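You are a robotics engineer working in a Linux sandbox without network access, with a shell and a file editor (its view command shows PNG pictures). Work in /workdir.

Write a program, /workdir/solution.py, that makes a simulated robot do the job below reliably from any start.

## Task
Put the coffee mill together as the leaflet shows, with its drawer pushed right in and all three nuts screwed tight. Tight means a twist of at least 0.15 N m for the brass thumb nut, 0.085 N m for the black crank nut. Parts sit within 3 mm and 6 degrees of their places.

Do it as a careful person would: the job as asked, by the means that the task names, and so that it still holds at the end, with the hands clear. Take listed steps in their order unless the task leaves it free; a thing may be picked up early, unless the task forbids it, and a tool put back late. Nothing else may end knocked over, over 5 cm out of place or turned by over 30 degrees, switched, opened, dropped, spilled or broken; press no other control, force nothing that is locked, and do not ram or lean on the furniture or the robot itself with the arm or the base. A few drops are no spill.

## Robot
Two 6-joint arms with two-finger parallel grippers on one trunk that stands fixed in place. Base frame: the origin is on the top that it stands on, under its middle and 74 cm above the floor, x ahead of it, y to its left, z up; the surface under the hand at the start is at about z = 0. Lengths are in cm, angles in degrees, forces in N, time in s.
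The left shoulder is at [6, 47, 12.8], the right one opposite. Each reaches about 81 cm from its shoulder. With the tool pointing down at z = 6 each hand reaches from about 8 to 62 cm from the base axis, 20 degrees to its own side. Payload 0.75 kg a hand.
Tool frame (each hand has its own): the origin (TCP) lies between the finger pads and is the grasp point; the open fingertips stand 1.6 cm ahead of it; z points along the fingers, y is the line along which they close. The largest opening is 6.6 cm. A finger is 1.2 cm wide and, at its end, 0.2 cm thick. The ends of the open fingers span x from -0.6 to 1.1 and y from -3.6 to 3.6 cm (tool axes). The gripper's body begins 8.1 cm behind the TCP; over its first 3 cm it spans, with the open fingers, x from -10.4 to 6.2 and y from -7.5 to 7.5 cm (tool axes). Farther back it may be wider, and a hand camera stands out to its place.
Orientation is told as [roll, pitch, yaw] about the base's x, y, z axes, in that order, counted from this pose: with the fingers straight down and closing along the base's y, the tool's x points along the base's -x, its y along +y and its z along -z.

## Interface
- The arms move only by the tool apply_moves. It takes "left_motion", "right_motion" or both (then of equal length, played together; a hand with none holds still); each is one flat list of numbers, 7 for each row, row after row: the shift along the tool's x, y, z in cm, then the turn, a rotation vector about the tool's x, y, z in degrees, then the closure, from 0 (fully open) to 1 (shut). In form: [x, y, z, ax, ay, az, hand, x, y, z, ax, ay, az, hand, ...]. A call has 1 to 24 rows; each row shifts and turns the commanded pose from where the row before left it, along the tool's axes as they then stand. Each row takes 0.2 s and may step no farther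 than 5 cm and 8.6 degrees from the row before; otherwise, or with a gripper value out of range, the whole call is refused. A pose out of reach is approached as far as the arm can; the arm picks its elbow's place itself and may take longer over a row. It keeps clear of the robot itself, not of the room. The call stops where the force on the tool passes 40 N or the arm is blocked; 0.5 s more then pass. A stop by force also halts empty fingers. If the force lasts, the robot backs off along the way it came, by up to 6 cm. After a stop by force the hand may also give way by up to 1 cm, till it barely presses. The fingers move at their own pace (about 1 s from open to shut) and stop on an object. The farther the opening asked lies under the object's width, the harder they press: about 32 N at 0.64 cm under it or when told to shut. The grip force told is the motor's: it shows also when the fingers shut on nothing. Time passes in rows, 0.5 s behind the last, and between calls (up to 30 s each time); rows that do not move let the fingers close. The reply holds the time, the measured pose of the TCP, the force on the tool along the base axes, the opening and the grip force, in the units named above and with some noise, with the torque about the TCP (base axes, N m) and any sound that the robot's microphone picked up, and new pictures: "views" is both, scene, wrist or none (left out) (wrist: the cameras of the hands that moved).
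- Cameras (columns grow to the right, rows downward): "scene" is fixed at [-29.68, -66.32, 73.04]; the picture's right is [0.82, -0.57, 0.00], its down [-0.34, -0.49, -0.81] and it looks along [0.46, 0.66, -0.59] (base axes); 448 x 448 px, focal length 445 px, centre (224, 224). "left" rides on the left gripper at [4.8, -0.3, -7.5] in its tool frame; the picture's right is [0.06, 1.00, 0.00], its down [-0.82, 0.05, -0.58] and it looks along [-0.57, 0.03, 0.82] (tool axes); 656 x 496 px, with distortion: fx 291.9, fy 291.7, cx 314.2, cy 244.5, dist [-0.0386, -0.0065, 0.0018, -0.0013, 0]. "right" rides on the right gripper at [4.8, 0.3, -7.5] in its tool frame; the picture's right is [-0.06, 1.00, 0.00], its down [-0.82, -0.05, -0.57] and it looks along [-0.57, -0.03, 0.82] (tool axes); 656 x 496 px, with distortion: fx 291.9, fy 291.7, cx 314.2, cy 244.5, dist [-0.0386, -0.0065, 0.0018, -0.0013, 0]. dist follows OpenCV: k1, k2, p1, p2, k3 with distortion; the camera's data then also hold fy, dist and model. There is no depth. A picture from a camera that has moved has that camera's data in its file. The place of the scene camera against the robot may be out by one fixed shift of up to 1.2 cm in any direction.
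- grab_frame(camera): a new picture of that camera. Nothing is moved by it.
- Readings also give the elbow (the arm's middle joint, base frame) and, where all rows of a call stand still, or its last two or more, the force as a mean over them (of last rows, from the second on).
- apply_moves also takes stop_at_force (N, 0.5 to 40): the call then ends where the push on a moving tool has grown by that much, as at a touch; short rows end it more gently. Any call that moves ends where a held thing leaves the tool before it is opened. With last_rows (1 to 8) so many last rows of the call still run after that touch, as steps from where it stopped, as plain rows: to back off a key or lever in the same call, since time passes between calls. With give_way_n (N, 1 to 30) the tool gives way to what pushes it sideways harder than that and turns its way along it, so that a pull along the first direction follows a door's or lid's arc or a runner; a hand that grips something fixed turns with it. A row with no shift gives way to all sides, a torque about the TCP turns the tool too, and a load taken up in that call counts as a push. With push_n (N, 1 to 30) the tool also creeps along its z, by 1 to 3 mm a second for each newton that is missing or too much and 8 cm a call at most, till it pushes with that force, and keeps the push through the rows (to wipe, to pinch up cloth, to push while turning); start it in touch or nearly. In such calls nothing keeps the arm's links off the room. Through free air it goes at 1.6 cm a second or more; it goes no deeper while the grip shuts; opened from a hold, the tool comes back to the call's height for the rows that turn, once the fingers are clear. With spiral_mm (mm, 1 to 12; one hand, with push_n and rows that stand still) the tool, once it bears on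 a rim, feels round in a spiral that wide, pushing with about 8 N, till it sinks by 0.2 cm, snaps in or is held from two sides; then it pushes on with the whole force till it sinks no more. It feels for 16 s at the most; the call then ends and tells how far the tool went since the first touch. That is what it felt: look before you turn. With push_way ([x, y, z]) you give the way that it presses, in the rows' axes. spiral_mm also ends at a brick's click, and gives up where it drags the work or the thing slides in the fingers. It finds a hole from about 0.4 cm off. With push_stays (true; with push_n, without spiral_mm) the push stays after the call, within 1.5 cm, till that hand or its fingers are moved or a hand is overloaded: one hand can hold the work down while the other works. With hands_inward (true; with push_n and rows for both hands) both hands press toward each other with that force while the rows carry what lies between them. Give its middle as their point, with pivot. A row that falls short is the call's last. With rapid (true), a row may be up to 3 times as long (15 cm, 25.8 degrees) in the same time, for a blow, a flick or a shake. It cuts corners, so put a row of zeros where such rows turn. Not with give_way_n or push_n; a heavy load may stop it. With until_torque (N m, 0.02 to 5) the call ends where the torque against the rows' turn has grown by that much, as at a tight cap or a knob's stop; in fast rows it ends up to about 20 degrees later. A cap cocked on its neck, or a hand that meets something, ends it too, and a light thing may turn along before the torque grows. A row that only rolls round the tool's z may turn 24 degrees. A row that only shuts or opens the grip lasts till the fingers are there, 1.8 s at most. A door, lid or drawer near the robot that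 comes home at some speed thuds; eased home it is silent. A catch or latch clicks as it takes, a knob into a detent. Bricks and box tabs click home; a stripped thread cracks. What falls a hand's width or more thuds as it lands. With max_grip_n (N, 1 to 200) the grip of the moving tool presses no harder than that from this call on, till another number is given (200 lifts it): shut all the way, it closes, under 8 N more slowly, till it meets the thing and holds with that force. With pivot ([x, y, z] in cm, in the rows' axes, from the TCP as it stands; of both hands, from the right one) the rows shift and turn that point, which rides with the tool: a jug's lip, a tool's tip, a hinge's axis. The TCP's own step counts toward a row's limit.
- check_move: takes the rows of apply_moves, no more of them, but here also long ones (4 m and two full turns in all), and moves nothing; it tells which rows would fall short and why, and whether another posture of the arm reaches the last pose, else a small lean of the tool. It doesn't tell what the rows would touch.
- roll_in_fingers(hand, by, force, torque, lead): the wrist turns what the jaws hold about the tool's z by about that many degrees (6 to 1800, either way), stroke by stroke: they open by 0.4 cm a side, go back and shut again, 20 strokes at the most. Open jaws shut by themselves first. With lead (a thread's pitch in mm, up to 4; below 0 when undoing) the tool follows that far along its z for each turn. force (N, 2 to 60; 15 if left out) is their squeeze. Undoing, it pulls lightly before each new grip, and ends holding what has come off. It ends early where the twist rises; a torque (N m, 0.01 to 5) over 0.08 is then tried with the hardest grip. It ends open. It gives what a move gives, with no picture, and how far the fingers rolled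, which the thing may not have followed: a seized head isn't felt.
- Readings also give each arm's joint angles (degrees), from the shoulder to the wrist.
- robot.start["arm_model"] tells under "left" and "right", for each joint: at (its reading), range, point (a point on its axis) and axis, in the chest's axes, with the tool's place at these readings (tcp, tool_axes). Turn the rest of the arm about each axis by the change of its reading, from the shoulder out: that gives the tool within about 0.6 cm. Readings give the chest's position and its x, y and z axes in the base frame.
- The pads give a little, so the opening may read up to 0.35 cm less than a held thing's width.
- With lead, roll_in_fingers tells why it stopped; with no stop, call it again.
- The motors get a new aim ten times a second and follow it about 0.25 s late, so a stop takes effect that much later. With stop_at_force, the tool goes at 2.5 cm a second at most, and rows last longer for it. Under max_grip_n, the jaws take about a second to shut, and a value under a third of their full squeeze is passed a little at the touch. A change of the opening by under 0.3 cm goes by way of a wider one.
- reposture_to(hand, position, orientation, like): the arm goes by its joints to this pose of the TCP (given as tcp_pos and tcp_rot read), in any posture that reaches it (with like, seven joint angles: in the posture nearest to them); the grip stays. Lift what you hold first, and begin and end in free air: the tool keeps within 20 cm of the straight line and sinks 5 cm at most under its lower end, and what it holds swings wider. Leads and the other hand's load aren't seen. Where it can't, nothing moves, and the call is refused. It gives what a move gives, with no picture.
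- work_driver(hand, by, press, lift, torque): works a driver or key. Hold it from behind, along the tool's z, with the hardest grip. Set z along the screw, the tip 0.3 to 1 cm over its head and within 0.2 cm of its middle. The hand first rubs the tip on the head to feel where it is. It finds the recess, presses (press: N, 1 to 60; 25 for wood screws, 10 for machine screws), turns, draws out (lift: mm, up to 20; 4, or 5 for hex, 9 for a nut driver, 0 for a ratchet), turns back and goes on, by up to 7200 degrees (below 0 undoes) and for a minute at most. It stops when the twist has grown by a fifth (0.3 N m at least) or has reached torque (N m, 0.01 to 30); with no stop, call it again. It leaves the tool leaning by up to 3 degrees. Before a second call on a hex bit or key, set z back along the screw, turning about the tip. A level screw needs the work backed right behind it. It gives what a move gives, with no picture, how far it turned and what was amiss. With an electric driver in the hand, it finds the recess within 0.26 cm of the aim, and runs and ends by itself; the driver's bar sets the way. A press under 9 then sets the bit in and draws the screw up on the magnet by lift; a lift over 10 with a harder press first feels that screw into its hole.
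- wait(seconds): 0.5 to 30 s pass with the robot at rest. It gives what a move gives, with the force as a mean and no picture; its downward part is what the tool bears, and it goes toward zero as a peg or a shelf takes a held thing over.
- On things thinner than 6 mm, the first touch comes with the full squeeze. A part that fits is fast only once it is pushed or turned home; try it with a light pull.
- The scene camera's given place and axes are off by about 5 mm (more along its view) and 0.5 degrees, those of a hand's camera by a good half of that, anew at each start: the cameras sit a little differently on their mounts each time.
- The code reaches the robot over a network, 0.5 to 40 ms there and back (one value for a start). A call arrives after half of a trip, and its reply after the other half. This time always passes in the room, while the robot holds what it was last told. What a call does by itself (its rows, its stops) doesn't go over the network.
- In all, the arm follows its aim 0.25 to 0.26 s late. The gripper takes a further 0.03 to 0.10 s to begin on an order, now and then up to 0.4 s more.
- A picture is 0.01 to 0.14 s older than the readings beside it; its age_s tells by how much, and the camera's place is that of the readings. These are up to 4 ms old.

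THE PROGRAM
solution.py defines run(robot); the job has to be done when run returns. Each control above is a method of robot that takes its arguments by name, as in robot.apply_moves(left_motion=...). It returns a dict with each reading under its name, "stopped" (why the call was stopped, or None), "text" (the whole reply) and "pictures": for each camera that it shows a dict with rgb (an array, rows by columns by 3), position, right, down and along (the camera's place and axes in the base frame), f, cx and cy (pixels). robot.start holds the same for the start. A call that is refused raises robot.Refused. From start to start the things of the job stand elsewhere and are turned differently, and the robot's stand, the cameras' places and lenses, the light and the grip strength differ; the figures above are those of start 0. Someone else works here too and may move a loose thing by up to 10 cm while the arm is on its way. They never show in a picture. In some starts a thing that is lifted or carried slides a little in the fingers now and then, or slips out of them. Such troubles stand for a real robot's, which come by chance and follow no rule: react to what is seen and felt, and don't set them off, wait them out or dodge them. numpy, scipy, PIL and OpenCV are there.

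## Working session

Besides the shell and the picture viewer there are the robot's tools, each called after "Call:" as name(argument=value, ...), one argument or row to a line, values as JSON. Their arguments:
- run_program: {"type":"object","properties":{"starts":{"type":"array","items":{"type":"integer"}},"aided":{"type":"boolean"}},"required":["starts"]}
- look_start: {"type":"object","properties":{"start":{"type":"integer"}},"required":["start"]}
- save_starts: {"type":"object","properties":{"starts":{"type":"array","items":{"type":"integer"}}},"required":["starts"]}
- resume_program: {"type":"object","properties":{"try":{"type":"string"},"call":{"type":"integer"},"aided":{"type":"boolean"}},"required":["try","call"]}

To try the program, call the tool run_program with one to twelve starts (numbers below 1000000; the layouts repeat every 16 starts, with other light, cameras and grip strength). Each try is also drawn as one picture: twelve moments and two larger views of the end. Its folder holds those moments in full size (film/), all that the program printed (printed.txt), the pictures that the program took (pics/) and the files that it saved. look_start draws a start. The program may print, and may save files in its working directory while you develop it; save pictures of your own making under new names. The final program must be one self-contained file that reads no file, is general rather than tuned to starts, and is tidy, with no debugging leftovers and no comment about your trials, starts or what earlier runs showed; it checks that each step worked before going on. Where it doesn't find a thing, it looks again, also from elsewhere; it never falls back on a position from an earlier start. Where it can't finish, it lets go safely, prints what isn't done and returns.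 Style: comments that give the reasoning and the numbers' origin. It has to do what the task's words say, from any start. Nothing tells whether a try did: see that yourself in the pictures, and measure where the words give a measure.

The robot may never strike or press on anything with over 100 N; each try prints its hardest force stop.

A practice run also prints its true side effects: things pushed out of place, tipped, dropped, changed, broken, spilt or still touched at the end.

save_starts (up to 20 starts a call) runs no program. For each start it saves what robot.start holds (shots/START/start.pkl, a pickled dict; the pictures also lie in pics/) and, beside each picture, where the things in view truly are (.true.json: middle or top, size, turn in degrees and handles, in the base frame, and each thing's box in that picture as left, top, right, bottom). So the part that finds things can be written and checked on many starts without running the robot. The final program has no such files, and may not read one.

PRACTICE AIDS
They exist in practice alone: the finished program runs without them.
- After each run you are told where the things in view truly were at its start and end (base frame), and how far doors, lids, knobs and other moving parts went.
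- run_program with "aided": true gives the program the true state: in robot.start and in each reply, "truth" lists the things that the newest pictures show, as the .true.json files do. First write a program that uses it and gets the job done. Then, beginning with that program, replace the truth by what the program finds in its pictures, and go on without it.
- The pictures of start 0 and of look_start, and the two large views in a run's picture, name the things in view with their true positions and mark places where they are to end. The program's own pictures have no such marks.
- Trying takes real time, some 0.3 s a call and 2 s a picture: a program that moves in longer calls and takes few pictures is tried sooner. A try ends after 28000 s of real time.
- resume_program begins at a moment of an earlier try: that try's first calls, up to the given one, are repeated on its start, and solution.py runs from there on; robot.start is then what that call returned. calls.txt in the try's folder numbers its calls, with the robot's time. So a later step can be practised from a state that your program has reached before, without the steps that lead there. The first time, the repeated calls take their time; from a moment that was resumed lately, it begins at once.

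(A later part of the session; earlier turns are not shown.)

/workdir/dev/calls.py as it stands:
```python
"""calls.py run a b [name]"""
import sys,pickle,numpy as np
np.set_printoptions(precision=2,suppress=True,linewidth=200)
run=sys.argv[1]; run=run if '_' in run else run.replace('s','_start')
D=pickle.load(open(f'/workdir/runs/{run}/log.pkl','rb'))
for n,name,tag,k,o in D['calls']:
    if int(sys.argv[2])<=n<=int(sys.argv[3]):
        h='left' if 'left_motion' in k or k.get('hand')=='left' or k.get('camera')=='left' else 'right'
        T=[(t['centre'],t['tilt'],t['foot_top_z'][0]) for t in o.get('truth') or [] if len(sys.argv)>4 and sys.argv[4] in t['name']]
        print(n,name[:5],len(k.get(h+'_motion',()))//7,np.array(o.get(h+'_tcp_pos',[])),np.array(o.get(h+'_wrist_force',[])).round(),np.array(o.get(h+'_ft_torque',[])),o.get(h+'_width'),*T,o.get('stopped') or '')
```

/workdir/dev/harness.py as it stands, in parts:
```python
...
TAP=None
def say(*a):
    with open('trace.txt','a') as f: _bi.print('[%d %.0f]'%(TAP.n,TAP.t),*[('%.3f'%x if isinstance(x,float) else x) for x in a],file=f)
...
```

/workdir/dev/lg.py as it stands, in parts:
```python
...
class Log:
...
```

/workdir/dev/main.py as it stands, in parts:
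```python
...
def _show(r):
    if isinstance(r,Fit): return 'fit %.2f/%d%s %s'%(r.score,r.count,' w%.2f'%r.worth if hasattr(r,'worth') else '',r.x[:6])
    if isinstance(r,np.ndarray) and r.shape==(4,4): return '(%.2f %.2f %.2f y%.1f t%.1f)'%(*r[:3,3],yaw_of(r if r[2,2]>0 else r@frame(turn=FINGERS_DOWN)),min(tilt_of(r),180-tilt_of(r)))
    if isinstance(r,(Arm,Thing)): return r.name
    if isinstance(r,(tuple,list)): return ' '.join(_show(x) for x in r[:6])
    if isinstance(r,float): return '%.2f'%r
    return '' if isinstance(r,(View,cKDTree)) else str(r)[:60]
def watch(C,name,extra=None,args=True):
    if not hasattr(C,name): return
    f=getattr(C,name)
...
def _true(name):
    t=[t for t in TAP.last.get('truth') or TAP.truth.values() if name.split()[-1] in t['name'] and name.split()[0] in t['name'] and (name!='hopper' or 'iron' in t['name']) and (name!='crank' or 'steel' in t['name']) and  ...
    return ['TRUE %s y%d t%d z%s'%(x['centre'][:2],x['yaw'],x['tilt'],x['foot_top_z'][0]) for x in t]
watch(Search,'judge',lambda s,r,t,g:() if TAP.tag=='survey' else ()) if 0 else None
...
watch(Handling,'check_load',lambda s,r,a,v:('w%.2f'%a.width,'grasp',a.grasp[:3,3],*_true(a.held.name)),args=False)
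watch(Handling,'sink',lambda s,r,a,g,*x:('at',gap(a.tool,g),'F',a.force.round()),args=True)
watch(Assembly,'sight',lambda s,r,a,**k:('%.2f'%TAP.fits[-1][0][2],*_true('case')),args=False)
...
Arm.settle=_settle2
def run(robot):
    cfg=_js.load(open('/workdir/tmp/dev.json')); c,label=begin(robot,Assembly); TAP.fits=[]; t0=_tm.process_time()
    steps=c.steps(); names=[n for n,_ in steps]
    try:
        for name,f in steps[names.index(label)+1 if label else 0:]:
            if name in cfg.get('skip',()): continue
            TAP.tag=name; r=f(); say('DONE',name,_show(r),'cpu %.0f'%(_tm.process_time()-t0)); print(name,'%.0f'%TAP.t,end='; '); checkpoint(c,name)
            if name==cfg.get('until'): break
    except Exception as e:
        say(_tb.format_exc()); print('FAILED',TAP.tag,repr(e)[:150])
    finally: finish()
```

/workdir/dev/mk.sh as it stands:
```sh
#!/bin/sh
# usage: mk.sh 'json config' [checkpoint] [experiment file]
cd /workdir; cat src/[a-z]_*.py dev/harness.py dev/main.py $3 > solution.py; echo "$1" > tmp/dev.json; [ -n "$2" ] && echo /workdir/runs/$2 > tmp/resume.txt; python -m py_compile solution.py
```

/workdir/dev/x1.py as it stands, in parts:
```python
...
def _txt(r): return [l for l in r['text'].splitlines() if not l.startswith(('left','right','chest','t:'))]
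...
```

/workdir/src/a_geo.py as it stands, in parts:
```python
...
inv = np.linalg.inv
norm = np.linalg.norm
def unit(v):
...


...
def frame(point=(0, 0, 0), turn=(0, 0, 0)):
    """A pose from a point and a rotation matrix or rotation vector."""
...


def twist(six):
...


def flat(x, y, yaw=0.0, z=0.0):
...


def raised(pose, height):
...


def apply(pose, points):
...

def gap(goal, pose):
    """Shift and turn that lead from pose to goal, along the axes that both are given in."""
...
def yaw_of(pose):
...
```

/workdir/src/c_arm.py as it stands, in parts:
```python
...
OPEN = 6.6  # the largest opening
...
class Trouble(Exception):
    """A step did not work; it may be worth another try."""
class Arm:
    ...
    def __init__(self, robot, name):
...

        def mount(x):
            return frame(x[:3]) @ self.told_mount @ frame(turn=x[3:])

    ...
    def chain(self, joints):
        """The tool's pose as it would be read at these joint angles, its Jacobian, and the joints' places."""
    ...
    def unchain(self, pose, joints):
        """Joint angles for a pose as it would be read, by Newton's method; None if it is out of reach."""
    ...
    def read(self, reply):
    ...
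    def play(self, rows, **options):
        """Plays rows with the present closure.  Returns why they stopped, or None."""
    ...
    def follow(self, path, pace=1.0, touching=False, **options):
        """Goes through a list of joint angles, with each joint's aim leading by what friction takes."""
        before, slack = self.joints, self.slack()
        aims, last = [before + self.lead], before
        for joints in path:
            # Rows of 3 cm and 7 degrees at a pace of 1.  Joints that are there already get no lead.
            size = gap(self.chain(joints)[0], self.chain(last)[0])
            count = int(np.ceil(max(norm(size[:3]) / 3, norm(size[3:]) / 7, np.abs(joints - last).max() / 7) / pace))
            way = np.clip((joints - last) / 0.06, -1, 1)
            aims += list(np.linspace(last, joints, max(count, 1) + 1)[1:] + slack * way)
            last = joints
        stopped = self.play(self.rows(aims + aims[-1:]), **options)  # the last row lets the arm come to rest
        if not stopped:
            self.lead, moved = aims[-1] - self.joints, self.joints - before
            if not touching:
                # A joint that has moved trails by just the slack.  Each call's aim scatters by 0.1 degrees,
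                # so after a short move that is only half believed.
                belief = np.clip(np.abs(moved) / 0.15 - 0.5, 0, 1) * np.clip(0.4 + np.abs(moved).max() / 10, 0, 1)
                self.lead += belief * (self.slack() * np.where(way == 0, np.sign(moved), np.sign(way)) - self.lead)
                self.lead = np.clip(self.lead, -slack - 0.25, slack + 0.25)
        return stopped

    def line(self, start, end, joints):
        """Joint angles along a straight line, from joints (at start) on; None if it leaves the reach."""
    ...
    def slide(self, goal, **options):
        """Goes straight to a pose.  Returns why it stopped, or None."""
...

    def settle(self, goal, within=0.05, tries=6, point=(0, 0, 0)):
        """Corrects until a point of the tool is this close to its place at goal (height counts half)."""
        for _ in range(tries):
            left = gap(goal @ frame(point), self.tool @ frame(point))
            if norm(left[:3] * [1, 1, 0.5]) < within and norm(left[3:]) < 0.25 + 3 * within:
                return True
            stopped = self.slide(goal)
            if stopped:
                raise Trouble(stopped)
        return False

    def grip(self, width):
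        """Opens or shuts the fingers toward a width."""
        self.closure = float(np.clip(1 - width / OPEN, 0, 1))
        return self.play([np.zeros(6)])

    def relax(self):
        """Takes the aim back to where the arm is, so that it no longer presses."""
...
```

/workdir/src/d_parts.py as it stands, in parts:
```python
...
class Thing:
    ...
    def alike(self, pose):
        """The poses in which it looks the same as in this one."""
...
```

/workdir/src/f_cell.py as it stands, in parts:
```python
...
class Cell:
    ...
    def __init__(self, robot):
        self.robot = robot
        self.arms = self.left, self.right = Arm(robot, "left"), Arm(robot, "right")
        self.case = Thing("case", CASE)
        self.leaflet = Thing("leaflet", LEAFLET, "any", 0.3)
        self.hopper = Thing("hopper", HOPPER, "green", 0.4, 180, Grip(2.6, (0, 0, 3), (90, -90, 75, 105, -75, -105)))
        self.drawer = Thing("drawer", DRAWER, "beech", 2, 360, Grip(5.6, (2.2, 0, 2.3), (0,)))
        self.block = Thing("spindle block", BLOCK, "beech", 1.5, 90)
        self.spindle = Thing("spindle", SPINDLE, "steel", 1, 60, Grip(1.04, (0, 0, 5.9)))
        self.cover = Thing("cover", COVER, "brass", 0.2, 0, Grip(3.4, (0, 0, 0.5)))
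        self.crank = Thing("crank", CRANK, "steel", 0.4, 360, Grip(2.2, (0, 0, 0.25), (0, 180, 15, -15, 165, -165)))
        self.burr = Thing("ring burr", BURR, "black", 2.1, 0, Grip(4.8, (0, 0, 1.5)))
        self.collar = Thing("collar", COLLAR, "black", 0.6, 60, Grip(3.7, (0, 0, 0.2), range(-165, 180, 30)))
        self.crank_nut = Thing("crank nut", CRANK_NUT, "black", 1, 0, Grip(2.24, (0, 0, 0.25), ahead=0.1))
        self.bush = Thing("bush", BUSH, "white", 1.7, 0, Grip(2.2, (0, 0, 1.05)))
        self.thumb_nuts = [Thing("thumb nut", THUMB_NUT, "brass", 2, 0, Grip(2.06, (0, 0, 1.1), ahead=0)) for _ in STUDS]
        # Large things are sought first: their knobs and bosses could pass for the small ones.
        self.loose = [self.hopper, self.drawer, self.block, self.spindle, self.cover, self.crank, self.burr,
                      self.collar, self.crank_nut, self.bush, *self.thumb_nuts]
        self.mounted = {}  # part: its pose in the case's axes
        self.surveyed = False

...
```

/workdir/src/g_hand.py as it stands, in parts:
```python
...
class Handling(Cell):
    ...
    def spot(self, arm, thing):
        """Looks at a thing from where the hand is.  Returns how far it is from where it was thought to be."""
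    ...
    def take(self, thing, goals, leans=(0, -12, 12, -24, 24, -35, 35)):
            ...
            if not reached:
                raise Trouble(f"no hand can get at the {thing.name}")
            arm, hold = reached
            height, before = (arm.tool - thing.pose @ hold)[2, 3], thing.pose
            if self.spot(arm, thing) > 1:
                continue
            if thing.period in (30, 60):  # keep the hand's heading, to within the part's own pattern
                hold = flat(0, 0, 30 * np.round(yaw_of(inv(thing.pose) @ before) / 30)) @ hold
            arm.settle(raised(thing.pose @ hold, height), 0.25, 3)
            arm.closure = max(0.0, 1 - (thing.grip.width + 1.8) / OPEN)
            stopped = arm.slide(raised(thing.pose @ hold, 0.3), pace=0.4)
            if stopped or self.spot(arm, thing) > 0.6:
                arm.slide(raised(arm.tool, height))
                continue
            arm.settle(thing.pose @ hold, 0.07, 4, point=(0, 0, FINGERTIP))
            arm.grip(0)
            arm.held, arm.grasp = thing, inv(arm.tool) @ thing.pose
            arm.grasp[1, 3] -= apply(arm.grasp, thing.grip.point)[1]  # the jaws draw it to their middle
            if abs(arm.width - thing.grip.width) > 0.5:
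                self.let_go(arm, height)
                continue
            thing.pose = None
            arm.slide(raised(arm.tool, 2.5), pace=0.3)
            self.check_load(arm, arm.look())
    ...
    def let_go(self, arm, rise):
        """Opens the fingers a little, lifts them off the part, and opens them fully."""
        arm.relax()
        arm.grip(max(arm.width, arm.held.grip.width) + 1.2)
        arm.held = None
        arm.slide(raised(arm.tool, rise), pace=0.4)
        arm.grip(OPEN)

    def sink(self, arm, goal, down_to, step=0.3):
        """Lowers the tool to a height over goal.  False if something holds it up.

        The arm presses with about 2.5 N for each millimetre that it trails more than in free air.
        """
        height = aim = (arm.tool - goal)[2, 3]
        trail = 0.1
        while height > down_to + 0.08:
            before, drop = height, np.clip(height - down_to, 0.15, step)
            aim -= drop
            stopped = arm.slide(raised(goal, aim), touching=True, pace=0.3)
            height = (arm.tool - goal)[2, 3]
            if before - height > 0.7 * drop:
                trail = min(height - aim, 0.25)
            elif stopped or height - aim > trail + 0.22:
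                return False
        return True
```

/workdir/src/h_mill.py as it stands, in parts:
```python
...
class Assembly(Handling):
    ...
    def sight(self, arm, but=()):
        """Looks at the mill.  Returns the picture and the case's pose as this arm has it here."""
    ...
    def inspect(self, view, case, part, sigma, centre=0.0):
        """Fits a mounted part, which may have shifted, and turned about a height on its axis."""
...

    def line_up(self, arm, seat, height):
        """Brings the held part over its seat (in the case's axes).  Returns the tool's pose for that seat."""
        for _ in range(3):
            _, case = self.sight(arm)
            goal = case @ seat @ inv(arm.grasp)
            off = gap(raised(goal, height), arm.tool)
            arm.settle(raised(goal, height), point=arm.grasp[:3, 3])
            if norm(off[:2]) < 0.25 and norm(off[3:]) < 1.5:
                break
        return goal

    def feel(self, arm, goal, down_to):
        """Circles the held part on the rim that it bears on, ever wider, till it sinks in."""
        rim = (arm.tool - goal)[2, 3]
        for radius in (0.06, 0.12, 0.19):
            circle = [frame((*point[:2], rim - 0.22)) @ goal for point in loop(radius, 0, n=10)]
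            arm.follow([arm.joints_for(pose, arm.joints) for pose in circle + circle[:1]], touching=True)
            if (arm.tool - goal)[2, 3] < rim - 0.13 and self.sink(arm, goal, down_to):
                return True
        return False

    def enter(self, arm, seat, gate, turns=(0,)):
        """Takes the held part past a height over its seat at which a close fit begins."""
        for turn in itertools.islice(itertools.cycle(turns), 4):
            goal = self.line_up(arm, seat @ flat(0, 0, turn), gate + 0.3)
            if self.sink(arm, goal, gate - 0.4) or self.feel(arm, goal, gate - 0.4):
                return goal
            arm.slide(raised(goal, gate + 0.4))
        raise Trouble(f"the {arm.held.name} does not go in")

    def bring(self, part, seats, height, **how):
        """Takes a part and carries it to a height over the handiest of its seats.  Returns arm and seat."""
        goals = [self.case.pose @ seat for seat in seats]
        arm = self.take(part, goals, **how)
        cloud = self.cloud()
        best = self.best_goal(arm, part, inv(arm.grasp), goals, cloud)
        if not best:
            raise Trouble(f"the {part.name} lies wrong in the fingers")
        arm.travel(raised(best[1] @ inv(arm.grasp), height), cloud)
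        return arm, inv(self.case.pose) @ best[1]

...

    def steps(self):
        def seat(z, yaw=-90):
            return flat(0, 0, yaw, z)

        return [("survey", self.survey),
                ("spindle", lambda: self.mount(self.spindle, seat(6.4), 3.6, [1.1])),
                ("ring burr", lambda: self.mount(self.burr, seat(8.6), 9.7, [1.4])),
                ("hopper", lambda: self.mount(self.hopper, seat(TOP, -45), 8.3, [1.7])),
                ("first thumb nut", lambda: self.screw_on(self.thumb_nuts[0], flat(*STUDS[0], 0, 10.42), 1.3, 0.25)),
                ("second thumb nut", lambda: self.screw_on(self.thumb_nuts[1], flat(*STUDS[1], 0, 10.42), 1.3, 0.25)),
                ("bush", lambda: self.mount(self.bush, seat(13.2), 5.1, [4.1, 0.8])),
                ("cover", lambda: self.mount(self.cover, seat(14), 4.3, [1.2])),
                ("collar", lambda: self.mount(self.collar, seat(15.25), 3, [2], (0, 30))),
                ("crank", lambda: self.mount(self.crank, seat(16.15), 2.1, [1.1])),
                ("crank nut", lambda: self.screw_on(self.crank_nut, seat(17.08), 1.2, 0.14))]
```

```bash
cd /workdir; python dev/calls.py 016s0 232 233 'ring burr'; python dev/calls.py 016s0 232 233 'iron hopper'; python dev/calls.py 016s0 264 290 'thumb' | cut -c1-150; grep -n 'sink\|settle' runs/016_start0/trace.txt | cut -c1-200 | tail -8
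```

```text
232 check 24 [] [] [] None ([18.5, 2.0, 10.5], 23, 8.2) 
233 apply 21 [29.35 41.54 20.82] [ 7. -2.  3.] [ 0.15  0.1  -0.02] 6.58 ([18.5, 2.0, 10.5], 23, 8.2) 
232 check 24 [] [] [] None ([18.4, 2.0, 12.8], 3, 10.4) 
233 apply 21 [29.35 41.54 20.82] [ 7. -2.  3.] [ 0.15  0.1  -0.02] 6.58 ([18.4, 2.0, 12.8], 3, 10.4) 
264 apply 2 [13.    7.66 16.18] [ -2. -21.  -7.] [0.16 0.02 0.02] 1.96 ([13.1, 7.4, 14.5], 2, 13.1) ([-2.2, -17.1, 1.3], 0, 0.0) 
265 grab_ 0 [] [] [] None ([13.1, 7.4, 14.5], 2, 13.1) ([-2.2, -17.1, 1.3], 0, 0.0) 
266 apply 2 [12.71  7.86 15.79] [1. 6. 4.] [-0.18  0.09  0.04] 1.96 ([12.8, 7.6, 14.1], 2, 12.7) ([-2.2, -17.1, 1.3], 0, 0.0) 
267 apply 2 [12.67  7.78 16.06] [ -3. -22.  -7.] [0.24 0.05 0.01] 1.96 ([12.8, 7.5, 14.4], 2, 13.0) ([-2.2, -17.1, 1.3], 0, 0.0) 
268 apply 2 [12.72  7.87 15.84] [ 4. 25.  4.] [-0.16 -0.08 -0.02] 1.96 ([12.8, 7.6, 14.1], 2, 12.8) ([-2.2, -17.1, 1.3], 0, 0.0) 
269 apply 2 [12.72  7.72 16.12] [ -1. -11.  -4.] [0.01 0.05 0.05] 1.96 ([12.8, 7.5, 14.4], 2, 13.1) ([-2.2, -17.1, 1.3], 0, 0.0) 
270 apply 2 [12.72  7.85 15.6 ] [2. 7. 4.] [-0.21  0.06 -0.02] 1.96 ([12.8, 7.6, 13.9], 2, 12.6) ([-2.2, -17.1, 1.3], 0, 0.0) 
271 apply 2 [12.72  7.72 16.11] [ -3. -22.  -7.] [0.2  0.03 0.02] 1.96 ([12.8, 7.4, 14.4], 2, 13.0) ([-2.2, -17.1, 1.3], 0, 0.0) 
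272 grab_ 0 [] [] [] None ([12.8, 7.4, 14.4], 2, 13.0) ([-2.2, -17.1, 1.3], 0, 0.0) 
273 apply 2 [12.81  7.83 15.72] [ 2. 22.  2.] [0.   0.12 0.04] 1.96 ([12.9, 7.6, 14.0], 2, 12.7) ([-2.2, -17.1, 1.3], 0, 0.0) 
274 apply 2 [12.82  7.81 15.91] [ -2. -11.  -5.] [ 0.18 -0.07  0.01] 1.96 ([12.9, 7.5, 14.2], 2, 12.9) ([-2.2, -17.1, 1.3], 0, 0.0) 
275 apply 2 [12.74  7.88 15.91] [1. 8. 0.] [ 0.18 -0.12  0.01] 1.96 ([12.8, 7.6, 14.2], 2, 12.9) ([-2.2, -17.1, 1.3], 0, 0.0) 
276 apply 2 [12.73  7.59 16.  ] [ -2. -18.  -8.] [0.2  0.03 0.03] 1.96 ([12.8, 7.3, 14.3], 1, 13.0) ([-2.2, -17.1, 1.3], 0, 0.0) 
277 apply 2 [12.71  7.71 15.89] [ -3. -21.  -6.] [-0.16  0.07  0.02] 1.96 ([12.8, 7.4, 14.2], 1, 12.9) ([-2.2, -17.1, 1.3], 0, 0.0) 
278 apply 2 [12.77  8.11 15.94] [ 3. 27.  5.] [-0.21  0.1   0.02] 1.96 ([12.8, 7.9, 14.2], 2, 12.9) ([-2.2, -17.1, 1.3], 0, 0.0) 
279 apply 2 [12.83  7.84 15.83] [ 2. 26.  4.] [0.01 0.07 0.06] 1.96 ([12.9, 7.6, 14.1], 2, 12.8) ([-2.2, -17.1, 1.3], 0, 0.0) 
280 apply 2 [12.77  7.93 15.52] [ 2. 21.  2.] [-0.07 -0.1   0.  ] 1.96 ([12.8, 7.7, 13.8], 2, 12.5) ([-2.2, -17.1, 1.3], 0, 0.0) 
281 apply 2 [12.72  7.94 15.34] [ 3. 27.  6.] [-0.2  -0.07 -0.03] 1.96 ([12.8, 7.7, 13.6], 2, 12.3) ([-2.2, -17.1, 1.3], 0, 0.0) 
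282 apply 2 [12.74  7.91 15.07] [ 3. 28.  5.] [-0.24 -0.06 -0.04] 1.96 ([12.8, 7.7, 13.4], 2, 12.0) ([-2.2, -17.1, 1.3], 0, 0.0) 
283 apply 2 [12.73  7.89 14.85] [ 3. 28.  5.] [-0.21 -0.04 -0.02] 1.96 ([12.8, 7.6, 13.1], 2, 11.8) ([-2.2, -17.1, 1.3], 0, 0.0) 
284 apply 2 [12.73  7.89 14.58] [ 3. 27.  4.] [-0.22 -0.09 -0.03] 1.96 ([12.8, 7.6, 12.9], 2, 11.5) ([-2.2, -17.1, 1.3], 0, 0.0) 
285 apply 2 [12.78  7.89 14.55] [ 3. 25.  5.] [-0.27 -0.04  0.01] 1.96 ([12.9, 7.6, 12.9], 2, 11.5) ([-2.2, -17.1, 1.3], 0, 0.0) 
286 apply 2 [12.81  7.86 14.53] [ 2. 18. 12.] [-0.35  0.14  0.02] 1.96 ([12.9, 7.6, 12.8], 2, 11.5) ([-2.2, -17.1, 1.3], 0, 0.0) 
287 apply 4 [12.76  7.73 14.14] [  0. -10.  -5.] [ 0.15 -0.01  0.06] 1.97 ([12.9, 7.6, 12.4], 0, 11.1) ([-2.2, -17.1, 1.3], 0, 0.0) 
288 apply 4 [12.64  7.78 14.1 ] [ 1. 12.  3.] [-0.42 -0.19 -0.02] 1.93 ([12.9, 7.6, 12.4], 0, 11.1) ([-2.2, -17.1, 1.3], 0, 0.0) 
289 apply 4 [12.62  7.89 14.11] [-0. -1. -4.] [-0.41  0.3  -0.02] 1.98 ([12.9, 7.6, 12.4], 0, 11.1) ([-2.2, -17.1, 1.3], 0, 0.0) 
290 roll_ 0 [12.68  7.7  14.29] [ 0. -2. -1.] [ 0.12 -0.14  0.03] 1.99 ([12.8, 7.5, 12.4], 0, 11.1) ([-2.2, -17.1, 1.3], 0, 0.0) the arm has no room f
17:[271 284] settle False 6 [-0.04 -0.07  0.22 -0.12 -0.    0.05]
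20:[278 292] settle False 6 [ 0.02  0.3   0.06  0.91 -0.03  0.15]
21:[286 299] sink right (13.42 7.54 14.20 y-165.7 t2.6) 0 0.25 -> False at [ 0.05  0.06  0.45  0.54 -0.23  0.01] F [ 2. 18. 12.]
34:[302 346] settle True 1 [-0.01 -0.08  0.04 -0.48 -0.09 -0.16]
36:[308 352] settle False 4 [-0.03  0.13  0.12  0.29  0.13 -0.21]
40:[324 366] settle False 6 [ 0.14  0.07  0.11  0.21 -0.21 -0.08]
43:[327 370] settle True 2 [ 0.01  0.01  0.07  0.09  0.06 -0.2 ]
44:[329 372] sink right (24.43 -3.62 14.02 y150.4 t1.3) 0 0.25 -> False at [ 0.09  0.03  1.47  0.22 -0.13  0.  ] F [0. 0. 2.]
```

```bash
cd /workdir; python dev/show.py -z 016s0:295,339
```

```text
(no output)
```

View /workdir/tmp/m.png

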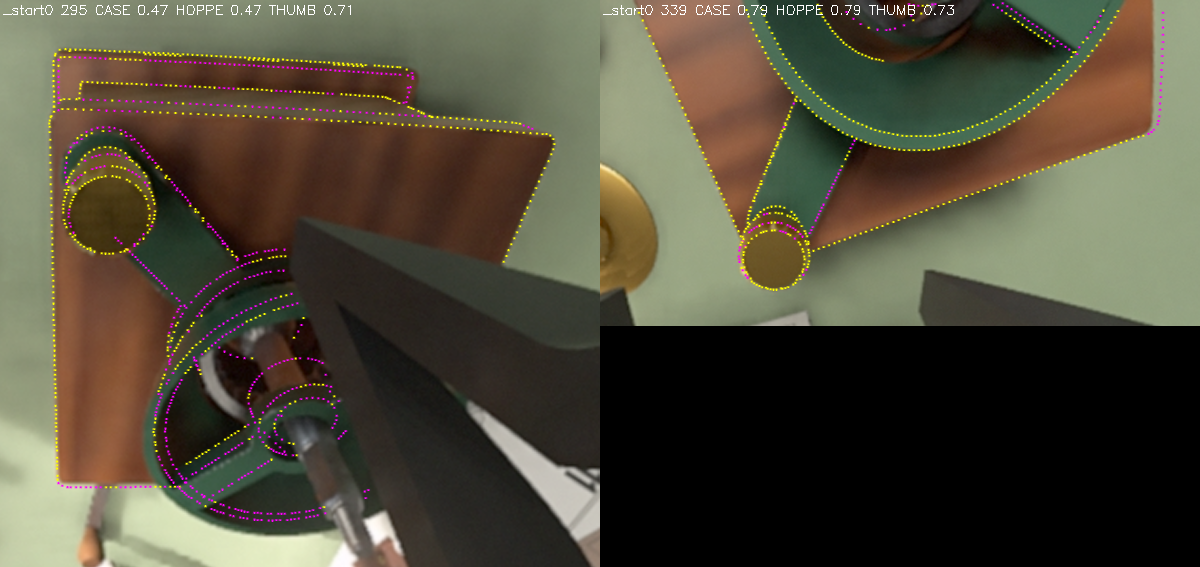

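```bash
cd /workdir/dev; cat > t25.py <<'E'
from lg import *
def leads(run,h):
    L=Log(run); a=L.arms[h]; out=[]; aim=None
    for n,name,tag,k,o in L.calls:
        if h+'_tcp_pos' not in o: continue
        if aim is None: a.read(o); aim=a.joints.copy(); T=a.chain(aim)[0]; q0=a.joints; continue
        a.read(o); q=a.joints; a0=aim
        if h+'_motion' in k or k.get('hand')==h:
            if set(k)!={h+'_motion'} or o['stopped']: aim=q.copy(); T=a.chain(aim)[0]; out.append(np.r_[-n,q*0,q-q0,q*0,q,a.force])
            else:
                for r in np.reshape(k[h+'_motion'],(-1,7)): T=T@twist(r); aim=a.unchain(T,aim)
                out.append(np.r_[n,aim-a0,q-q0,aim-q,q,a.force])
        q0=q
    return np.array(out)
if __name__=='__main__':
    t=leads(sys.argv[1],sys.argv[2])
    for r in t:
        if int(sys.argv[3])<=abs(r[0])<=int(sys.argv[4]): print(int(r[0]),' | '.join('%5.2f %5.2f L%5.2f'%(r[1+j],r[7+j],r[13+j]) for j in (0,1,2,4)),r[25:].round())
E
python t25.py 016_start0 right 262 286; python t25.py 016_start0 right 318 329
```

```text
262 -0.34 -0.31 L-0.18 | -0.64  0.14 L-0.39 |  1.53  0.74 L-1.20 | -0.66 -0.26 L 0.58 [ 2. 16.  4.]
263  0.18  0.03 L-0.02 | -1.40 -0.47 L-1.32 |  0.90  0.81 L-1.11 | -0.83 -0.70 L 0.45 [ 3. 28.  5.]
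264 -0.04 -0.02 L-0.04 |  2.29 -0.05 L 1.02 | -3.10 -1.40 L-2.81 |  2.17  1.49 L 1.13 [ -2. -21.  -7.]
266  0.36  0.34 L-0.02 | -0.08  0.10 L 0.84 |  1.39  0.57 L-1.99 | -1.11 -0.86 L 0.89 [1. 6. 4.]
267 -0.28  0.04 L-0.34 |  0.06  0.34 L 0.56 | -1.19 -1.16 L-2.02 |  0.82  1.14 L 0.58 [ -3. -22.  -7.]
268 -0.01 -0.05 L-0.30 | -1.93 -0.27 L-1.10 |  1.47  0.94 L-1.48 | -0.97 -0.99 L 0.60 [ 4. 25.  4.]
269  0.04 -0.02 L-0.24 |  1.64 -0.07 L 0.62 | -1.13 -0.42 L-2.20 |  0.79  0.72 L 0.67 [ -1. -11.  -4.]
270  0.05  0.04 L-0.23 |  0.14 -0.04 L 0.81 |  1.05  1.09 L-2.24 | -0.73 -1.18 L 1.11 [2. 7. 4.]
271 -0.08 -0.02 L-0.28 |  0.07  0.18 L 0.69 | -1.47 -1.33 L-2.38 |  1.02  1.37 L 0.76 [ -3. -22.  -7.]
273  0.15  0.01 L-0.14 | -1.87 -0.10 L-1.08 |  1.47  0.96 L-1.87 | -1.07 -1.06 L 0.74 [ 2. 22.  2.]
274 -0.01 -0.01 L-0.13 |  1.38  0.07 L 0.24 | -1.22 -0.49 L-2.60 |  0.80  0.42 L 1.12 [ -2. -11.  -5.]
275  0.02 -0.02 L-0.09 | -0.98 -0.05 L-0.69 |  1.06  0.09 L-1.63 | -0.62 -0.25 L 0.74 [1. 8. 0.]
276  0.05 -0.03 L-0.02 |  0.74 -0.03 L 0.07 | -0.23 -0.14 L-1.72 |  0.64  0.93 L 0.45 [ -2. -18.  -8.]
277  0.06  0.07 L-0.02 |  0.36  0.37 L 0.07 |  0.18 -0.47 L-1.07 | -0.90  0.06 L-0.51 [ -3. -21.  -6.]
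278 -0.16 -0.02 L-0.15 | -1.84 -0.33 L-1.44 |  0.64  0.56 L-0.98 | -0.69 -1.62 L 0.42 [ 3. 27.  5.]
279  0.05 -0.02 L-0.08 | -0.16 -0.04 L-1.56 |  0.70  0.26 L-0.54 |  0.50  0.55 L 0.37 [ 2. 26.  4.]
280  0.04  0.03 L-0.08 | -0.19 -0.28 L-1.47 |  0.85  1.13 L-0.82 | -1.19 -1.11 L 0.29 [ 2. 21.  2.]
281 -0.06  0.02 L-0.16 | -0.18 -0.05 L-1.61 |  0.81  0.43 L-0.43 | -0.64 -0.35 L-0.00 [ 3. 27.  6.]
282 -0.04 -0.04 L-0.15 | -0.17 -0.09 L-1.68 |  0.80  0.69 L-0.33 | -0.63 -0.47 L-0.16 [ 3. 28.  5.]
283  0.09  0.01 L-0.07 | -0.15 -0.21 L-1.61 |  0.75  0.82 L-0.39 | -0.60 -0.61 L-0.16 [ 3. 28.  5.]
284 -0.01  0.03 L-0.11 | -0.13 -0.19 L-1.56 |  0.72  0.87 L-0.54 | -0.59 -0.72 L-0.04 [ 3. 27.  4.]
285 -0.07 -0.08 L-0.10 | -0.12 -0.24 L-1.44 |  0.70  0.49 L-0.33 | -0.58 -0.44 L-0.18 [ 3. 25.  5.]
286  0.17  0.07 L 0.00 |  0.75 -0.26 L-0.44 |  0.62  0.52 L-0.23 | -0.54 -0.37 L-0.34 [ 2. 18. 12.]
319  1.61  1.60 L 0.07 | -2.49 -1.00 L-0.64 |  1.19  1.38 L-0.10 | -1.01 -1.16 L-0.04 [ 6. 16.  2.]
320 -0.06 -0.01 L 0.02 |  1.59 -0.04 L 0.99 | -1.08 -0.16 L-1.02 |  0.69  0.34 L 0.30 [ -5. -13.  -4.]
321  0.02 -0.05 L 0.10 | -0.00  0.11 L 0.88 | -0.03 -0.15 L-0.90 | -0.59 -0.15 L-0.14 [ -4. -12.  -2.]
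322  0.05 -0.01 L 0.16 | -0.60 -0.02 L 0.31 |  0.88  0.36 L-0.38 |  0.35 -0.02 L 0.22 [4. 9. 4.]
323  0.00  0.03 L 0.14 |  0.24  0.04 L 0.51 | -1.02 -0.69 L-0.71 |  0.08  0.45 L-0.15 [-3. -7. -4.]
324 -0.00 -0.01 L 0.15 | -0.48  0.03 L 0.00 |  1.09  0.13 L 0.25 | -0.68 -0.47 L-0.36 [4. 9. 4.]
326 -0.90 -0.92 L 0.17 |  1.45  0.52 L 0.93 | -1.90 -0.68 L-0.97 |  1.42  0.68 L 0.38 [ -5. -13.  -5.]
327  0.42  0.30 L 0.29 | -0.19  0.00 L 0.74 | -0.02 -0.14 L-0.86 |  0.10  0.25 L 0.23 [ -5. -13.  -4.]
328 -0.02 -0.02 L 0.28 |  0.24 -0.03 L 1.01 |  1.21  0.76 L-0.41 | -0.89 -1.03 L 0.37 [1. 4. 4.]
329  0.04 -0.01 L 0.33 |  0.05  0.06 L 1.00 |  0.05 -0.04 L-0.32 |  0.09  0.08 L 0.38 [0. 0. 2.]
```

```bash
cd /workdir; python - <<'E'
p='src/c_arm.py'; s=open(p).read()
old=s[s.index("                # A joint that has moved trails by just the slack."):s.index("        return stopped\n\n    def line")]
new='''                # A joint that has moved trails by just the slack, one that hasn't by no more than that.
                # Each call's aim scatters by some 0.1 degrees, so a short move is not believed in full.
                slack, sure = self.slack(), np.clip(np.abs(moved) / 0.1 - 0.5, 0, 1)
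                trail = sure * slack * np.where(way == 0, np.sign(moved), np.sign(way))
                trail += (1 - sure) * np.clip(self.lead, -slack, slack)
                self.lead += (trail - self.lead) * min(1, 0.6 + np.abs(moved).max() / 10)
'''
s=s.replace(old,new)
old=s[s.index("    def settle("):s.index("    def grip(")]
new='''    def glide(self, goal, down_to, step=0.3):
        """Comes down to a height over goal, in steps that each correct the last.  False if it is held up.

        Joints that keep moving one way trail steadily, so this ends within about 0.5 mm of the line;
        correcting on the spot makes them reverse, and is out by up to 3 mm.
        """
        stalls, height = 0, (self.tool - goal)[2, 3]
        while height > down_to + 0.1 and stalls < 2:
            before, drop = height, (height - down_to) / np.ceil((height - down_to) / step)
            if self.slide(raised(goal, height - drop), pace=0.5):
                return False
            height = (self.tool - goal)[2, 3]
            stalls = stalls + 1 if before - height < 0.4 * drop else 0
        return stalls < 2

    def press(self, force, turn=0.0, way=(0, 0, -1), **options):
        """Creeps on till it pushes with a force; it may turn about the upright meanwhile."""
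        tool, joints = self.tool, self.joints
        ahead = self.rows([joints, self.line(tool, frame(way) @ tool, joints)[-1]])[0][:3]
        rows = [np.zeros(6)] * 4 + [np.array([0, 0, 0, 0, 0, -2.5 * np.sign(turn)])] * int(abs(turn) / 2.5)
        self.play(rows, push_n=force, push_way=unit(ahead).tolist(), **options)
        self.lead = np.zeros(6) if self.reply["stopped"] else self.slack() * np.clip((self.joints - joints) / 0.3, -1, 1)

'''
s=s.replace(old,new)
open(p,'w').write(s)

p='src/g_hand.py'; s=open(p).read()
s=s[:s.index("    def sink(")]+"\n"
old=s[s.index("            arm.settle(raised(thing.pose @ hold, height), 0.25, 3)"):s.index("            arm.grip(0)")]
new='''            arm.slide(raised(thing.pose @ hold, height))
            arm.closure = max(0.0, 1 - (thing.grip.width + 1.8) / OPEN)
            if not arm.glide(thing.pose @ hold, 1.1, 1.5) or self.spot(arm, thing) > 0.6 or not arm.glide(thing.pose @ hold, 0):
                arm.slide(raised(arm.tool, height))
                continue
'''
s=s.replace(old,new)
s=s.replace("        arm.relax()\n","")
open(p,'w').write(s)

p='src/h_mill.py'; s=open(p).read()
old=s[s.index("    def line_up("):s.index("    def bring(")]
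new='''    def line_up(self, arm, seat, height):
        """Brings the held part down to a height over its seat (in the case's axes), by sight.

        Returns the tool's pose for that seat.
        """
        for attempt in range(4):
            goal = self.sight(arm)[1] @ seat @ inv(arm.grasp)
            off = gap(raised(goal, height + 1.2), arm.tool)
            if norm(off[:2]) > 0.3 or norm(off[3:]) > 1.5 or off[2] > 0.4:
                arm.slide(raised(goal, height + 1.2))
                if norm(off[:2]) > 0.6 or norm(off[3:]) > 3:
                    continue
            arm.glide(goal, height)
            if norm((arm.tool @ arm.grasp - goal @ arm.grasp)[:2, 3]) < 0.08 + 0.03 * attempt:
                break
        return goal

    def insert(self, arm, seat, gate, depth=0.25, keyed=False):
        """Pushes the held part to within a depth of its seat.  A close fit begins at the height `gate`."""
        tricks = [{}, {"spiral_mm": 4}, {"spiral_mm": 6}]
        if keyed:  # a hexagon meets its hole somewhere within 60 degrees
            tricks[1:1] = {"turn": 35}, {"turn": -45}, {"turn": -25}
        for _ in range(5):
            goal = self.line_up(arm, seat, gate + 0.25)
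            for trick in tricks:
                arm.press(4, **trick)
                height = (arm.tool - goal)[2, 3]
                if height < depth:
                    return goal
            gate = min(gate, height + 0.1)
            arm.slide(raised(arm.tool, 1.4), pace=0.3)
        raise Trouble(f"the {arm.held.name} does not go in")

'''
s=s.replace(old,new)
old=s[s.index("    def mount("):s.index("    def steps(")]
new='''    def mount(self, part, seat, clear, gate, keyed=False):
        """Lowers a part onto its seat.  Above the height `clear` it touches nothing."""
        arm, seat = self.bring(part, part.alike(seat), clear + 1.5)
        if clear > gate + 1:
            over = seat
            if self.spindle in self.mounted:  # first over the spindle's tip, wherever that leans
                over = frame((*(apply(self.mounted[self.spindle], (0, 0, 11.85)) - seat[:3, 3])[:2], 0)) @ seat
            if not arm.glide(self.line_up(arm, over, clear + 0.3), gate + 1.4, 1.2):
                raise Trouble(f"the {part.name} is caught above its seat")
        goal = self.insert(arm, seat, gate, keyed=keyed)
        left = (arm.tool - goal)[2, 3]
        self.mounted[part] = seat @ flat(0, 0, yaw_of(arm.tool @ inv(goal)))
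        if part is self.crank:
            arm.slide(raised(goal, left))
            self.mounted[part] = seat
        self.let_go(arm, 3.5)
        view, case = self.sight(arm, but=[part])
        fit = self.inspect(view, case, part, [0.04, 0.04, 0.2, 2, 2, 2])
        if part is self.spindle or self.spindle in self.mounted:
            self.mounted[self.spindle] = self.inspect(view, case, self.spindle, [0.02, 0.02, 0.03, 2, 2, 3]).pose
        return left, fit

    def screw_on(self, nut, seat, gate, torque):
        arm, seat = self.bring(nut, nut.alike(seat), gate + 1.5, leans=(0,))
        goal = self.insert(arm, seat, gate, gate - 0.3)
        for by in (180, 360, 1800, 1800, 1800):
            reply = self.robot.roll_in_fingers(hand=arm.name, by=by, force=15, torque=torque, lead=1.0)
            arm.read(reply)
            say("RIF", (arm.tool - goal)[:3, 3], arm.width, arm.joints[5], _txt(reply), *_true(nut.name), *_true("spindle"))
            if reply["stopped"]:
                break
        self.mounted[nut] = seat
        arm.closure = 1 - arm.width / OPEN
        self.let_go(arm, 3.5)
        view, case = self.sight(arm)
        return self.inspect(view, case, nut, [0.04, 0.04, 0.4, 1, 1, 2])

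'''
s=s.replace(old,new)
s=s.replace("3.6, [1.1]","3.6, 1.1").replace("9.7, [1.4]","9.7, 1.4").replace("8.3, [1.7]","8.3, 1.7").replace("5.1, [4.1, 0.8]","5.1, 4.1").replace("4.3, [1.2]","4.3, 1.2").replace("3, [2], (0, 30)","3, 2, True").replace("2.1, [1.1]","2.1, 1.1, True")
s=s.replace("if clear > gate + 1:","if clear > gate + 1.2:")
open(p,'w').write(s)
p='src/d_parts.py'; s=open(p).read()
s=s.replace("(0, 180, 15, -15, 165, -165)))","(0, 180, 15, -15, 165, -165), 0.15))")
open(p,'w').write(s)
p='src/f_cell.py'; s=open(p).read()
s=s.replace("(0, 180, 15, -15, 165, -165)))","(0, 180, 15, -15, 165, -165), 0.15))").replace("range(-165, 180, 30)))","range(-165, 180, 30), 0.15))")
open(p,'w').write(s)
p='dev/main.py'; s=open(p).read()
old=s[s.index("watch(Handling,'sink'"):s.index("def run(")]
new='''def _txt(r): return [l.replace('the commanded pose is now the measured one','') for l in r['text'].splitlines() if not l.startswith(('left','right','chest','t:'))]
watch(Arm,'glide',lambda a,r,g,*x:(x,gap(a.tool,g),'F',a.force.round(),*(_true(a.held.name) if a.held else ())),args=False)
watch(Arm,'press',lambda a,r,*x,**k:(k,_show(a.tool),'F',a.force.round(),*(_true(a.held.name) if a.held else ()),_txt(a.reply)),args=False)
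watch(Assembly,'sight',lambda s,r,a,**k:('%.2f'%TAP.fits[-1][0][2],*_true('case')),args=False)
watch(Assembly,'line_up',args=False)
watch(Assembly,'inspect',lambda s,r,v,c,p,*x:(p.name,_show(r.pose),*_true(p.name)),args=False)
'''
s=s.replace(old,new)
s=s.replace("""    return ['TRUE %s y%d t%d z%s'""","""    if name=='thumb nut': t=sorted(t,key=lambda x:norm(np.array(x['centre'])-TAP.last.get('right_tcp_pos',x['centre'])))[:1]
    return ['TRUE %s y%d t%d z%s'""")
open(p,'w').write(s)
E
dev/mk.sh '{}'
```

```text
(no output)
```

Call:
run_program(
  starts=[0,1,4],
  aided=true,
)

```text
start 0: the program ran to its end; ended at 273 s after 219 calls; force stops 0; side effects: none; picture: runs/017_start0/film.png
truly, at the start (base frame, cm): small grounds drawer middle [9.1, 15.6, 2.4], turned -88.0 degrees; steel burr spindle middle [1.5, 29.5, 6.6], turned -79.0 degrees; grey ring burr middle [12.3, 27.6, 1.1], turned -86.0 degrees; green iron hopper middle [27.8, 21.8, 2.0], turned -92.0 degrees; white bearing bush middle [14.3, -25.2, 1.0], turned -126.0 degrees; brass hopper cover middle [23.4, -15.8, 0.6], turned -102.0 degrees; black notched collar middle [18.8, -30.9, 0.5], turned -74.0 degrees; balanced steel crank middle [13.9, -15.5, 1.6], turned -98.0 degrees; brass thumb nut middle [8.4, -8.2, 1.3], turned -90.0 degrees; brass thumb nut middle [-2.2, -17.1, 1.3], turned -64.0 degrees; black crank nut middle [2.6, -12.1, 1.0], turned -107.0 degrees; leaflet middle [41.2, -26.6, 13.3], turned -93.0 degrees
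truly, at the end (base frame, cm): small grounds drawer middle [9.1, 15.6, 2.4], turned -88.0 degrees; steel burr spindle middle [18.5, 1.9, 12.2], turned 31.0 degrees; grey ring burr middle [18.5, 1.9, 9.7], turned -87.0 degrees; green iron hopper middle [18.6, 1.9, 12.0], turned 135.0 degrees; white bearing bush middle [14.3, -25.2, 1.0], turned -126.0 degrees; brass hopper cover middle [23.4, -15.8, 0.6], turned -102.0 degrees; black notched collar middle [18.8, -30.9, 0.5], turned -74.0 degrees; balanced steel crank middle [13.9, -15.5, 1.6], turned -98.0 degrees; brass thumb nut middle [4.8, -14.3, 1.3], turned -99.0 degrees; brass thumb nut middle [-2.2, -17.1, 1.3], turned -64.0 degrees; black crank nut middle [2.6, -12.1, 1.0], turned -107.0 degrees; cherry mill case middle [18.5, 2.0, 5.9], turned -90.0 degrees; beech spindle block middle [1.4, 29.6, 0.9], turned -79.0 degrees; leaflet middle [41.2, -26.6, 13.3], turned -93.0 degrees
survey 68; spindle 135; ring burr 196; hopper 264; FAILED first thumb nut Trouble('the thumb nut is nowhere to be seen')

start 1: the program ran to its end; ended at 107 s after 80 calls; force stops 0; side effects: none; picture: runs/017_start1/film.png
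truly, at the start (base frame, cm): small grounds drawer middle [10.5, 16.7, 2.4], turned -90.0 degrees; steel burr spindle middle [1.1, 28.6, 6.6], turned -66.0 degrees; green iron hopper middle [23.8, 22.7, 2.0], turned -95.0 degrees; white bearing bush middle [20.2, -20.6, 1.0], turned -92.0 degrees; brass hopper cover middle [23.8, -13.1, 0.6], turned -86.0 degrees; black notched collar middle [20.5, -26.7, 0.5], turned -92.0 degrees; balanced steel crank middle [15.8, -16.8, 1.6], turned -87.0 degrees; brass thumb nut middle [9.2, -11.1, 1.3], turned -103.0 degrees; brass thumb nut middle [6.2, -18.8, 1.3], turned -110.0 degrees; black crank nut middle [2.5, -28.1, 1.0], turned -71.0 degrees; leaflet middle [41.1, -31.1, 13.3], turned -88.0 degrees
truly, at the end (base frame, cm): small grounds drawer middle [10.5, 16.7, 2.4], turned -90.0 degrees; steel burr spindle middle [1.1, 28.6, 6.6], turned -66.0 degrees; grey ring burr middle [11.0, 34.2, 1.1], turned -94.0 degrees; green iron hopper middle [23.8, 22.7, 2.0], turned -95.0 degrees; white bearing bush middle [20.2, -20.6, 1.0], turned -92.0 degrees; brass hopper cover middle [23.8, -13.1, 0.6], turned -86.0 degrees; black notched collar middle [20.5, -26.7, 0.5], turned -92.0 degrees; balanced steel crank middle [15.8, -16.8, 1.6], turned -87.0 degrees; brass thumb nut middle [9.2, -11.1, 1.3], turned -103.0 degrees; brass thumb nut middle [6.2, -18.8, 1.3], turned -110.0 degrees; black crank nut middle [2.5, -28.1, 1.0], turned -71.0 degrees; beech spindle block middle [1.1, 28.6, 0.9], turned -66.0 degrees; leaflet middle [41.1, -31.1, 13.3], turned -88.0 degrees; cherry mill case middle [18.5, 2.0, 5.9], turned -90.0 degrees
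survey 76; FAILED spindle Trouble("the left arm can't go straight to [ 1.2 29.1  9.1]")

start 4: the program ran to its end; ended at 567 s after 244 calls; force stops 0; side effects: none; picture: runs/017_start4/film.png
truly, at the start (base frame, cm): small grounds drawer middle [6.3, 16.7, 2.4], turned -83.0 degrees; steel burr spindle middle [4.7, 27.3, 6.6], turned -115.0 degrees; grey ring burr middle [14.2, 27.4, 1.1], turned -72.0 degrees; green iron hopper middle [32.3, 24.0, 2.0], turned -91.0 degrees; white bearing bush middle [11.7, -28.3, 1.0], turned -101.0 degrees; brass hopper cover middle [23.2, -17.0, 0.6], turned -92.0 degrees; black notched collar middle [20.3, -29.6, 0.5], turned -109.0 degrees; balanced steel crank middle [12.1, -15.1, 1.6], turned -123.0 degrees; brass thumb nut middle [7.3, -5.5, 1.3], turned -63.0 degrees; brass thumb nut middle [-1.1, -18.9, 1.3], turned -72.0 degrees; black crank nut middle [1.1, -25.0, 1.0], turned -54.0 degrees; leaflet middle [41.3, -30.7, 13.3], turned -91.0 degrees
truly, at the end (base frame, cm): small grounds drawer middle [6.3, 16.7, 2.4], turned -83.0 degrees; steel burr spindle middle [18.2, 1.4, 12.2], turned -87.0 degrees; grey ring burr middle [18.2, 1.4, 9.7], turned -83.0 degrees; green iron hopper middle [18.2, 1.3, 12.0], turned 136.0 degrees; white bearing bush middle [11.7, -28.3, 1.0], turned -101.0 degrees; brass hopper cover middle [23.2, -17.0, 0.6], turned -92.0 degrees; black notched collar middle [20.3, -29.6, 0.5], turned -109.0 degrees; balanced steel crank middle [12.1, -15.1, 1.6], turned -123.0 degrees; brass thumb nut middle [12.4, 6.8, 12.1], turned -84.0 degrees; brass thumb nut middle [-1.1, -18.9, 1.3], turned -72.0 degrees; black crank nut middle [1.1, -25.0, 1.0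], turned -54.0 degrees; cherry mill case middle [18.1, 1.4, 5.9], turned -88.0 degrees; leaflet middle [41.3, -30.7, 13.3], turned -91.0 degrees; beech spindle block middle [4.7, 27.4, 0.9], turned -115.0 degrees
survey 64; spindle 132; ring burr 191; hopper 263; first thumb nut 564; FAILED second thumb nut Refused('row 3 steps farther than a row can; nothing moved')
```

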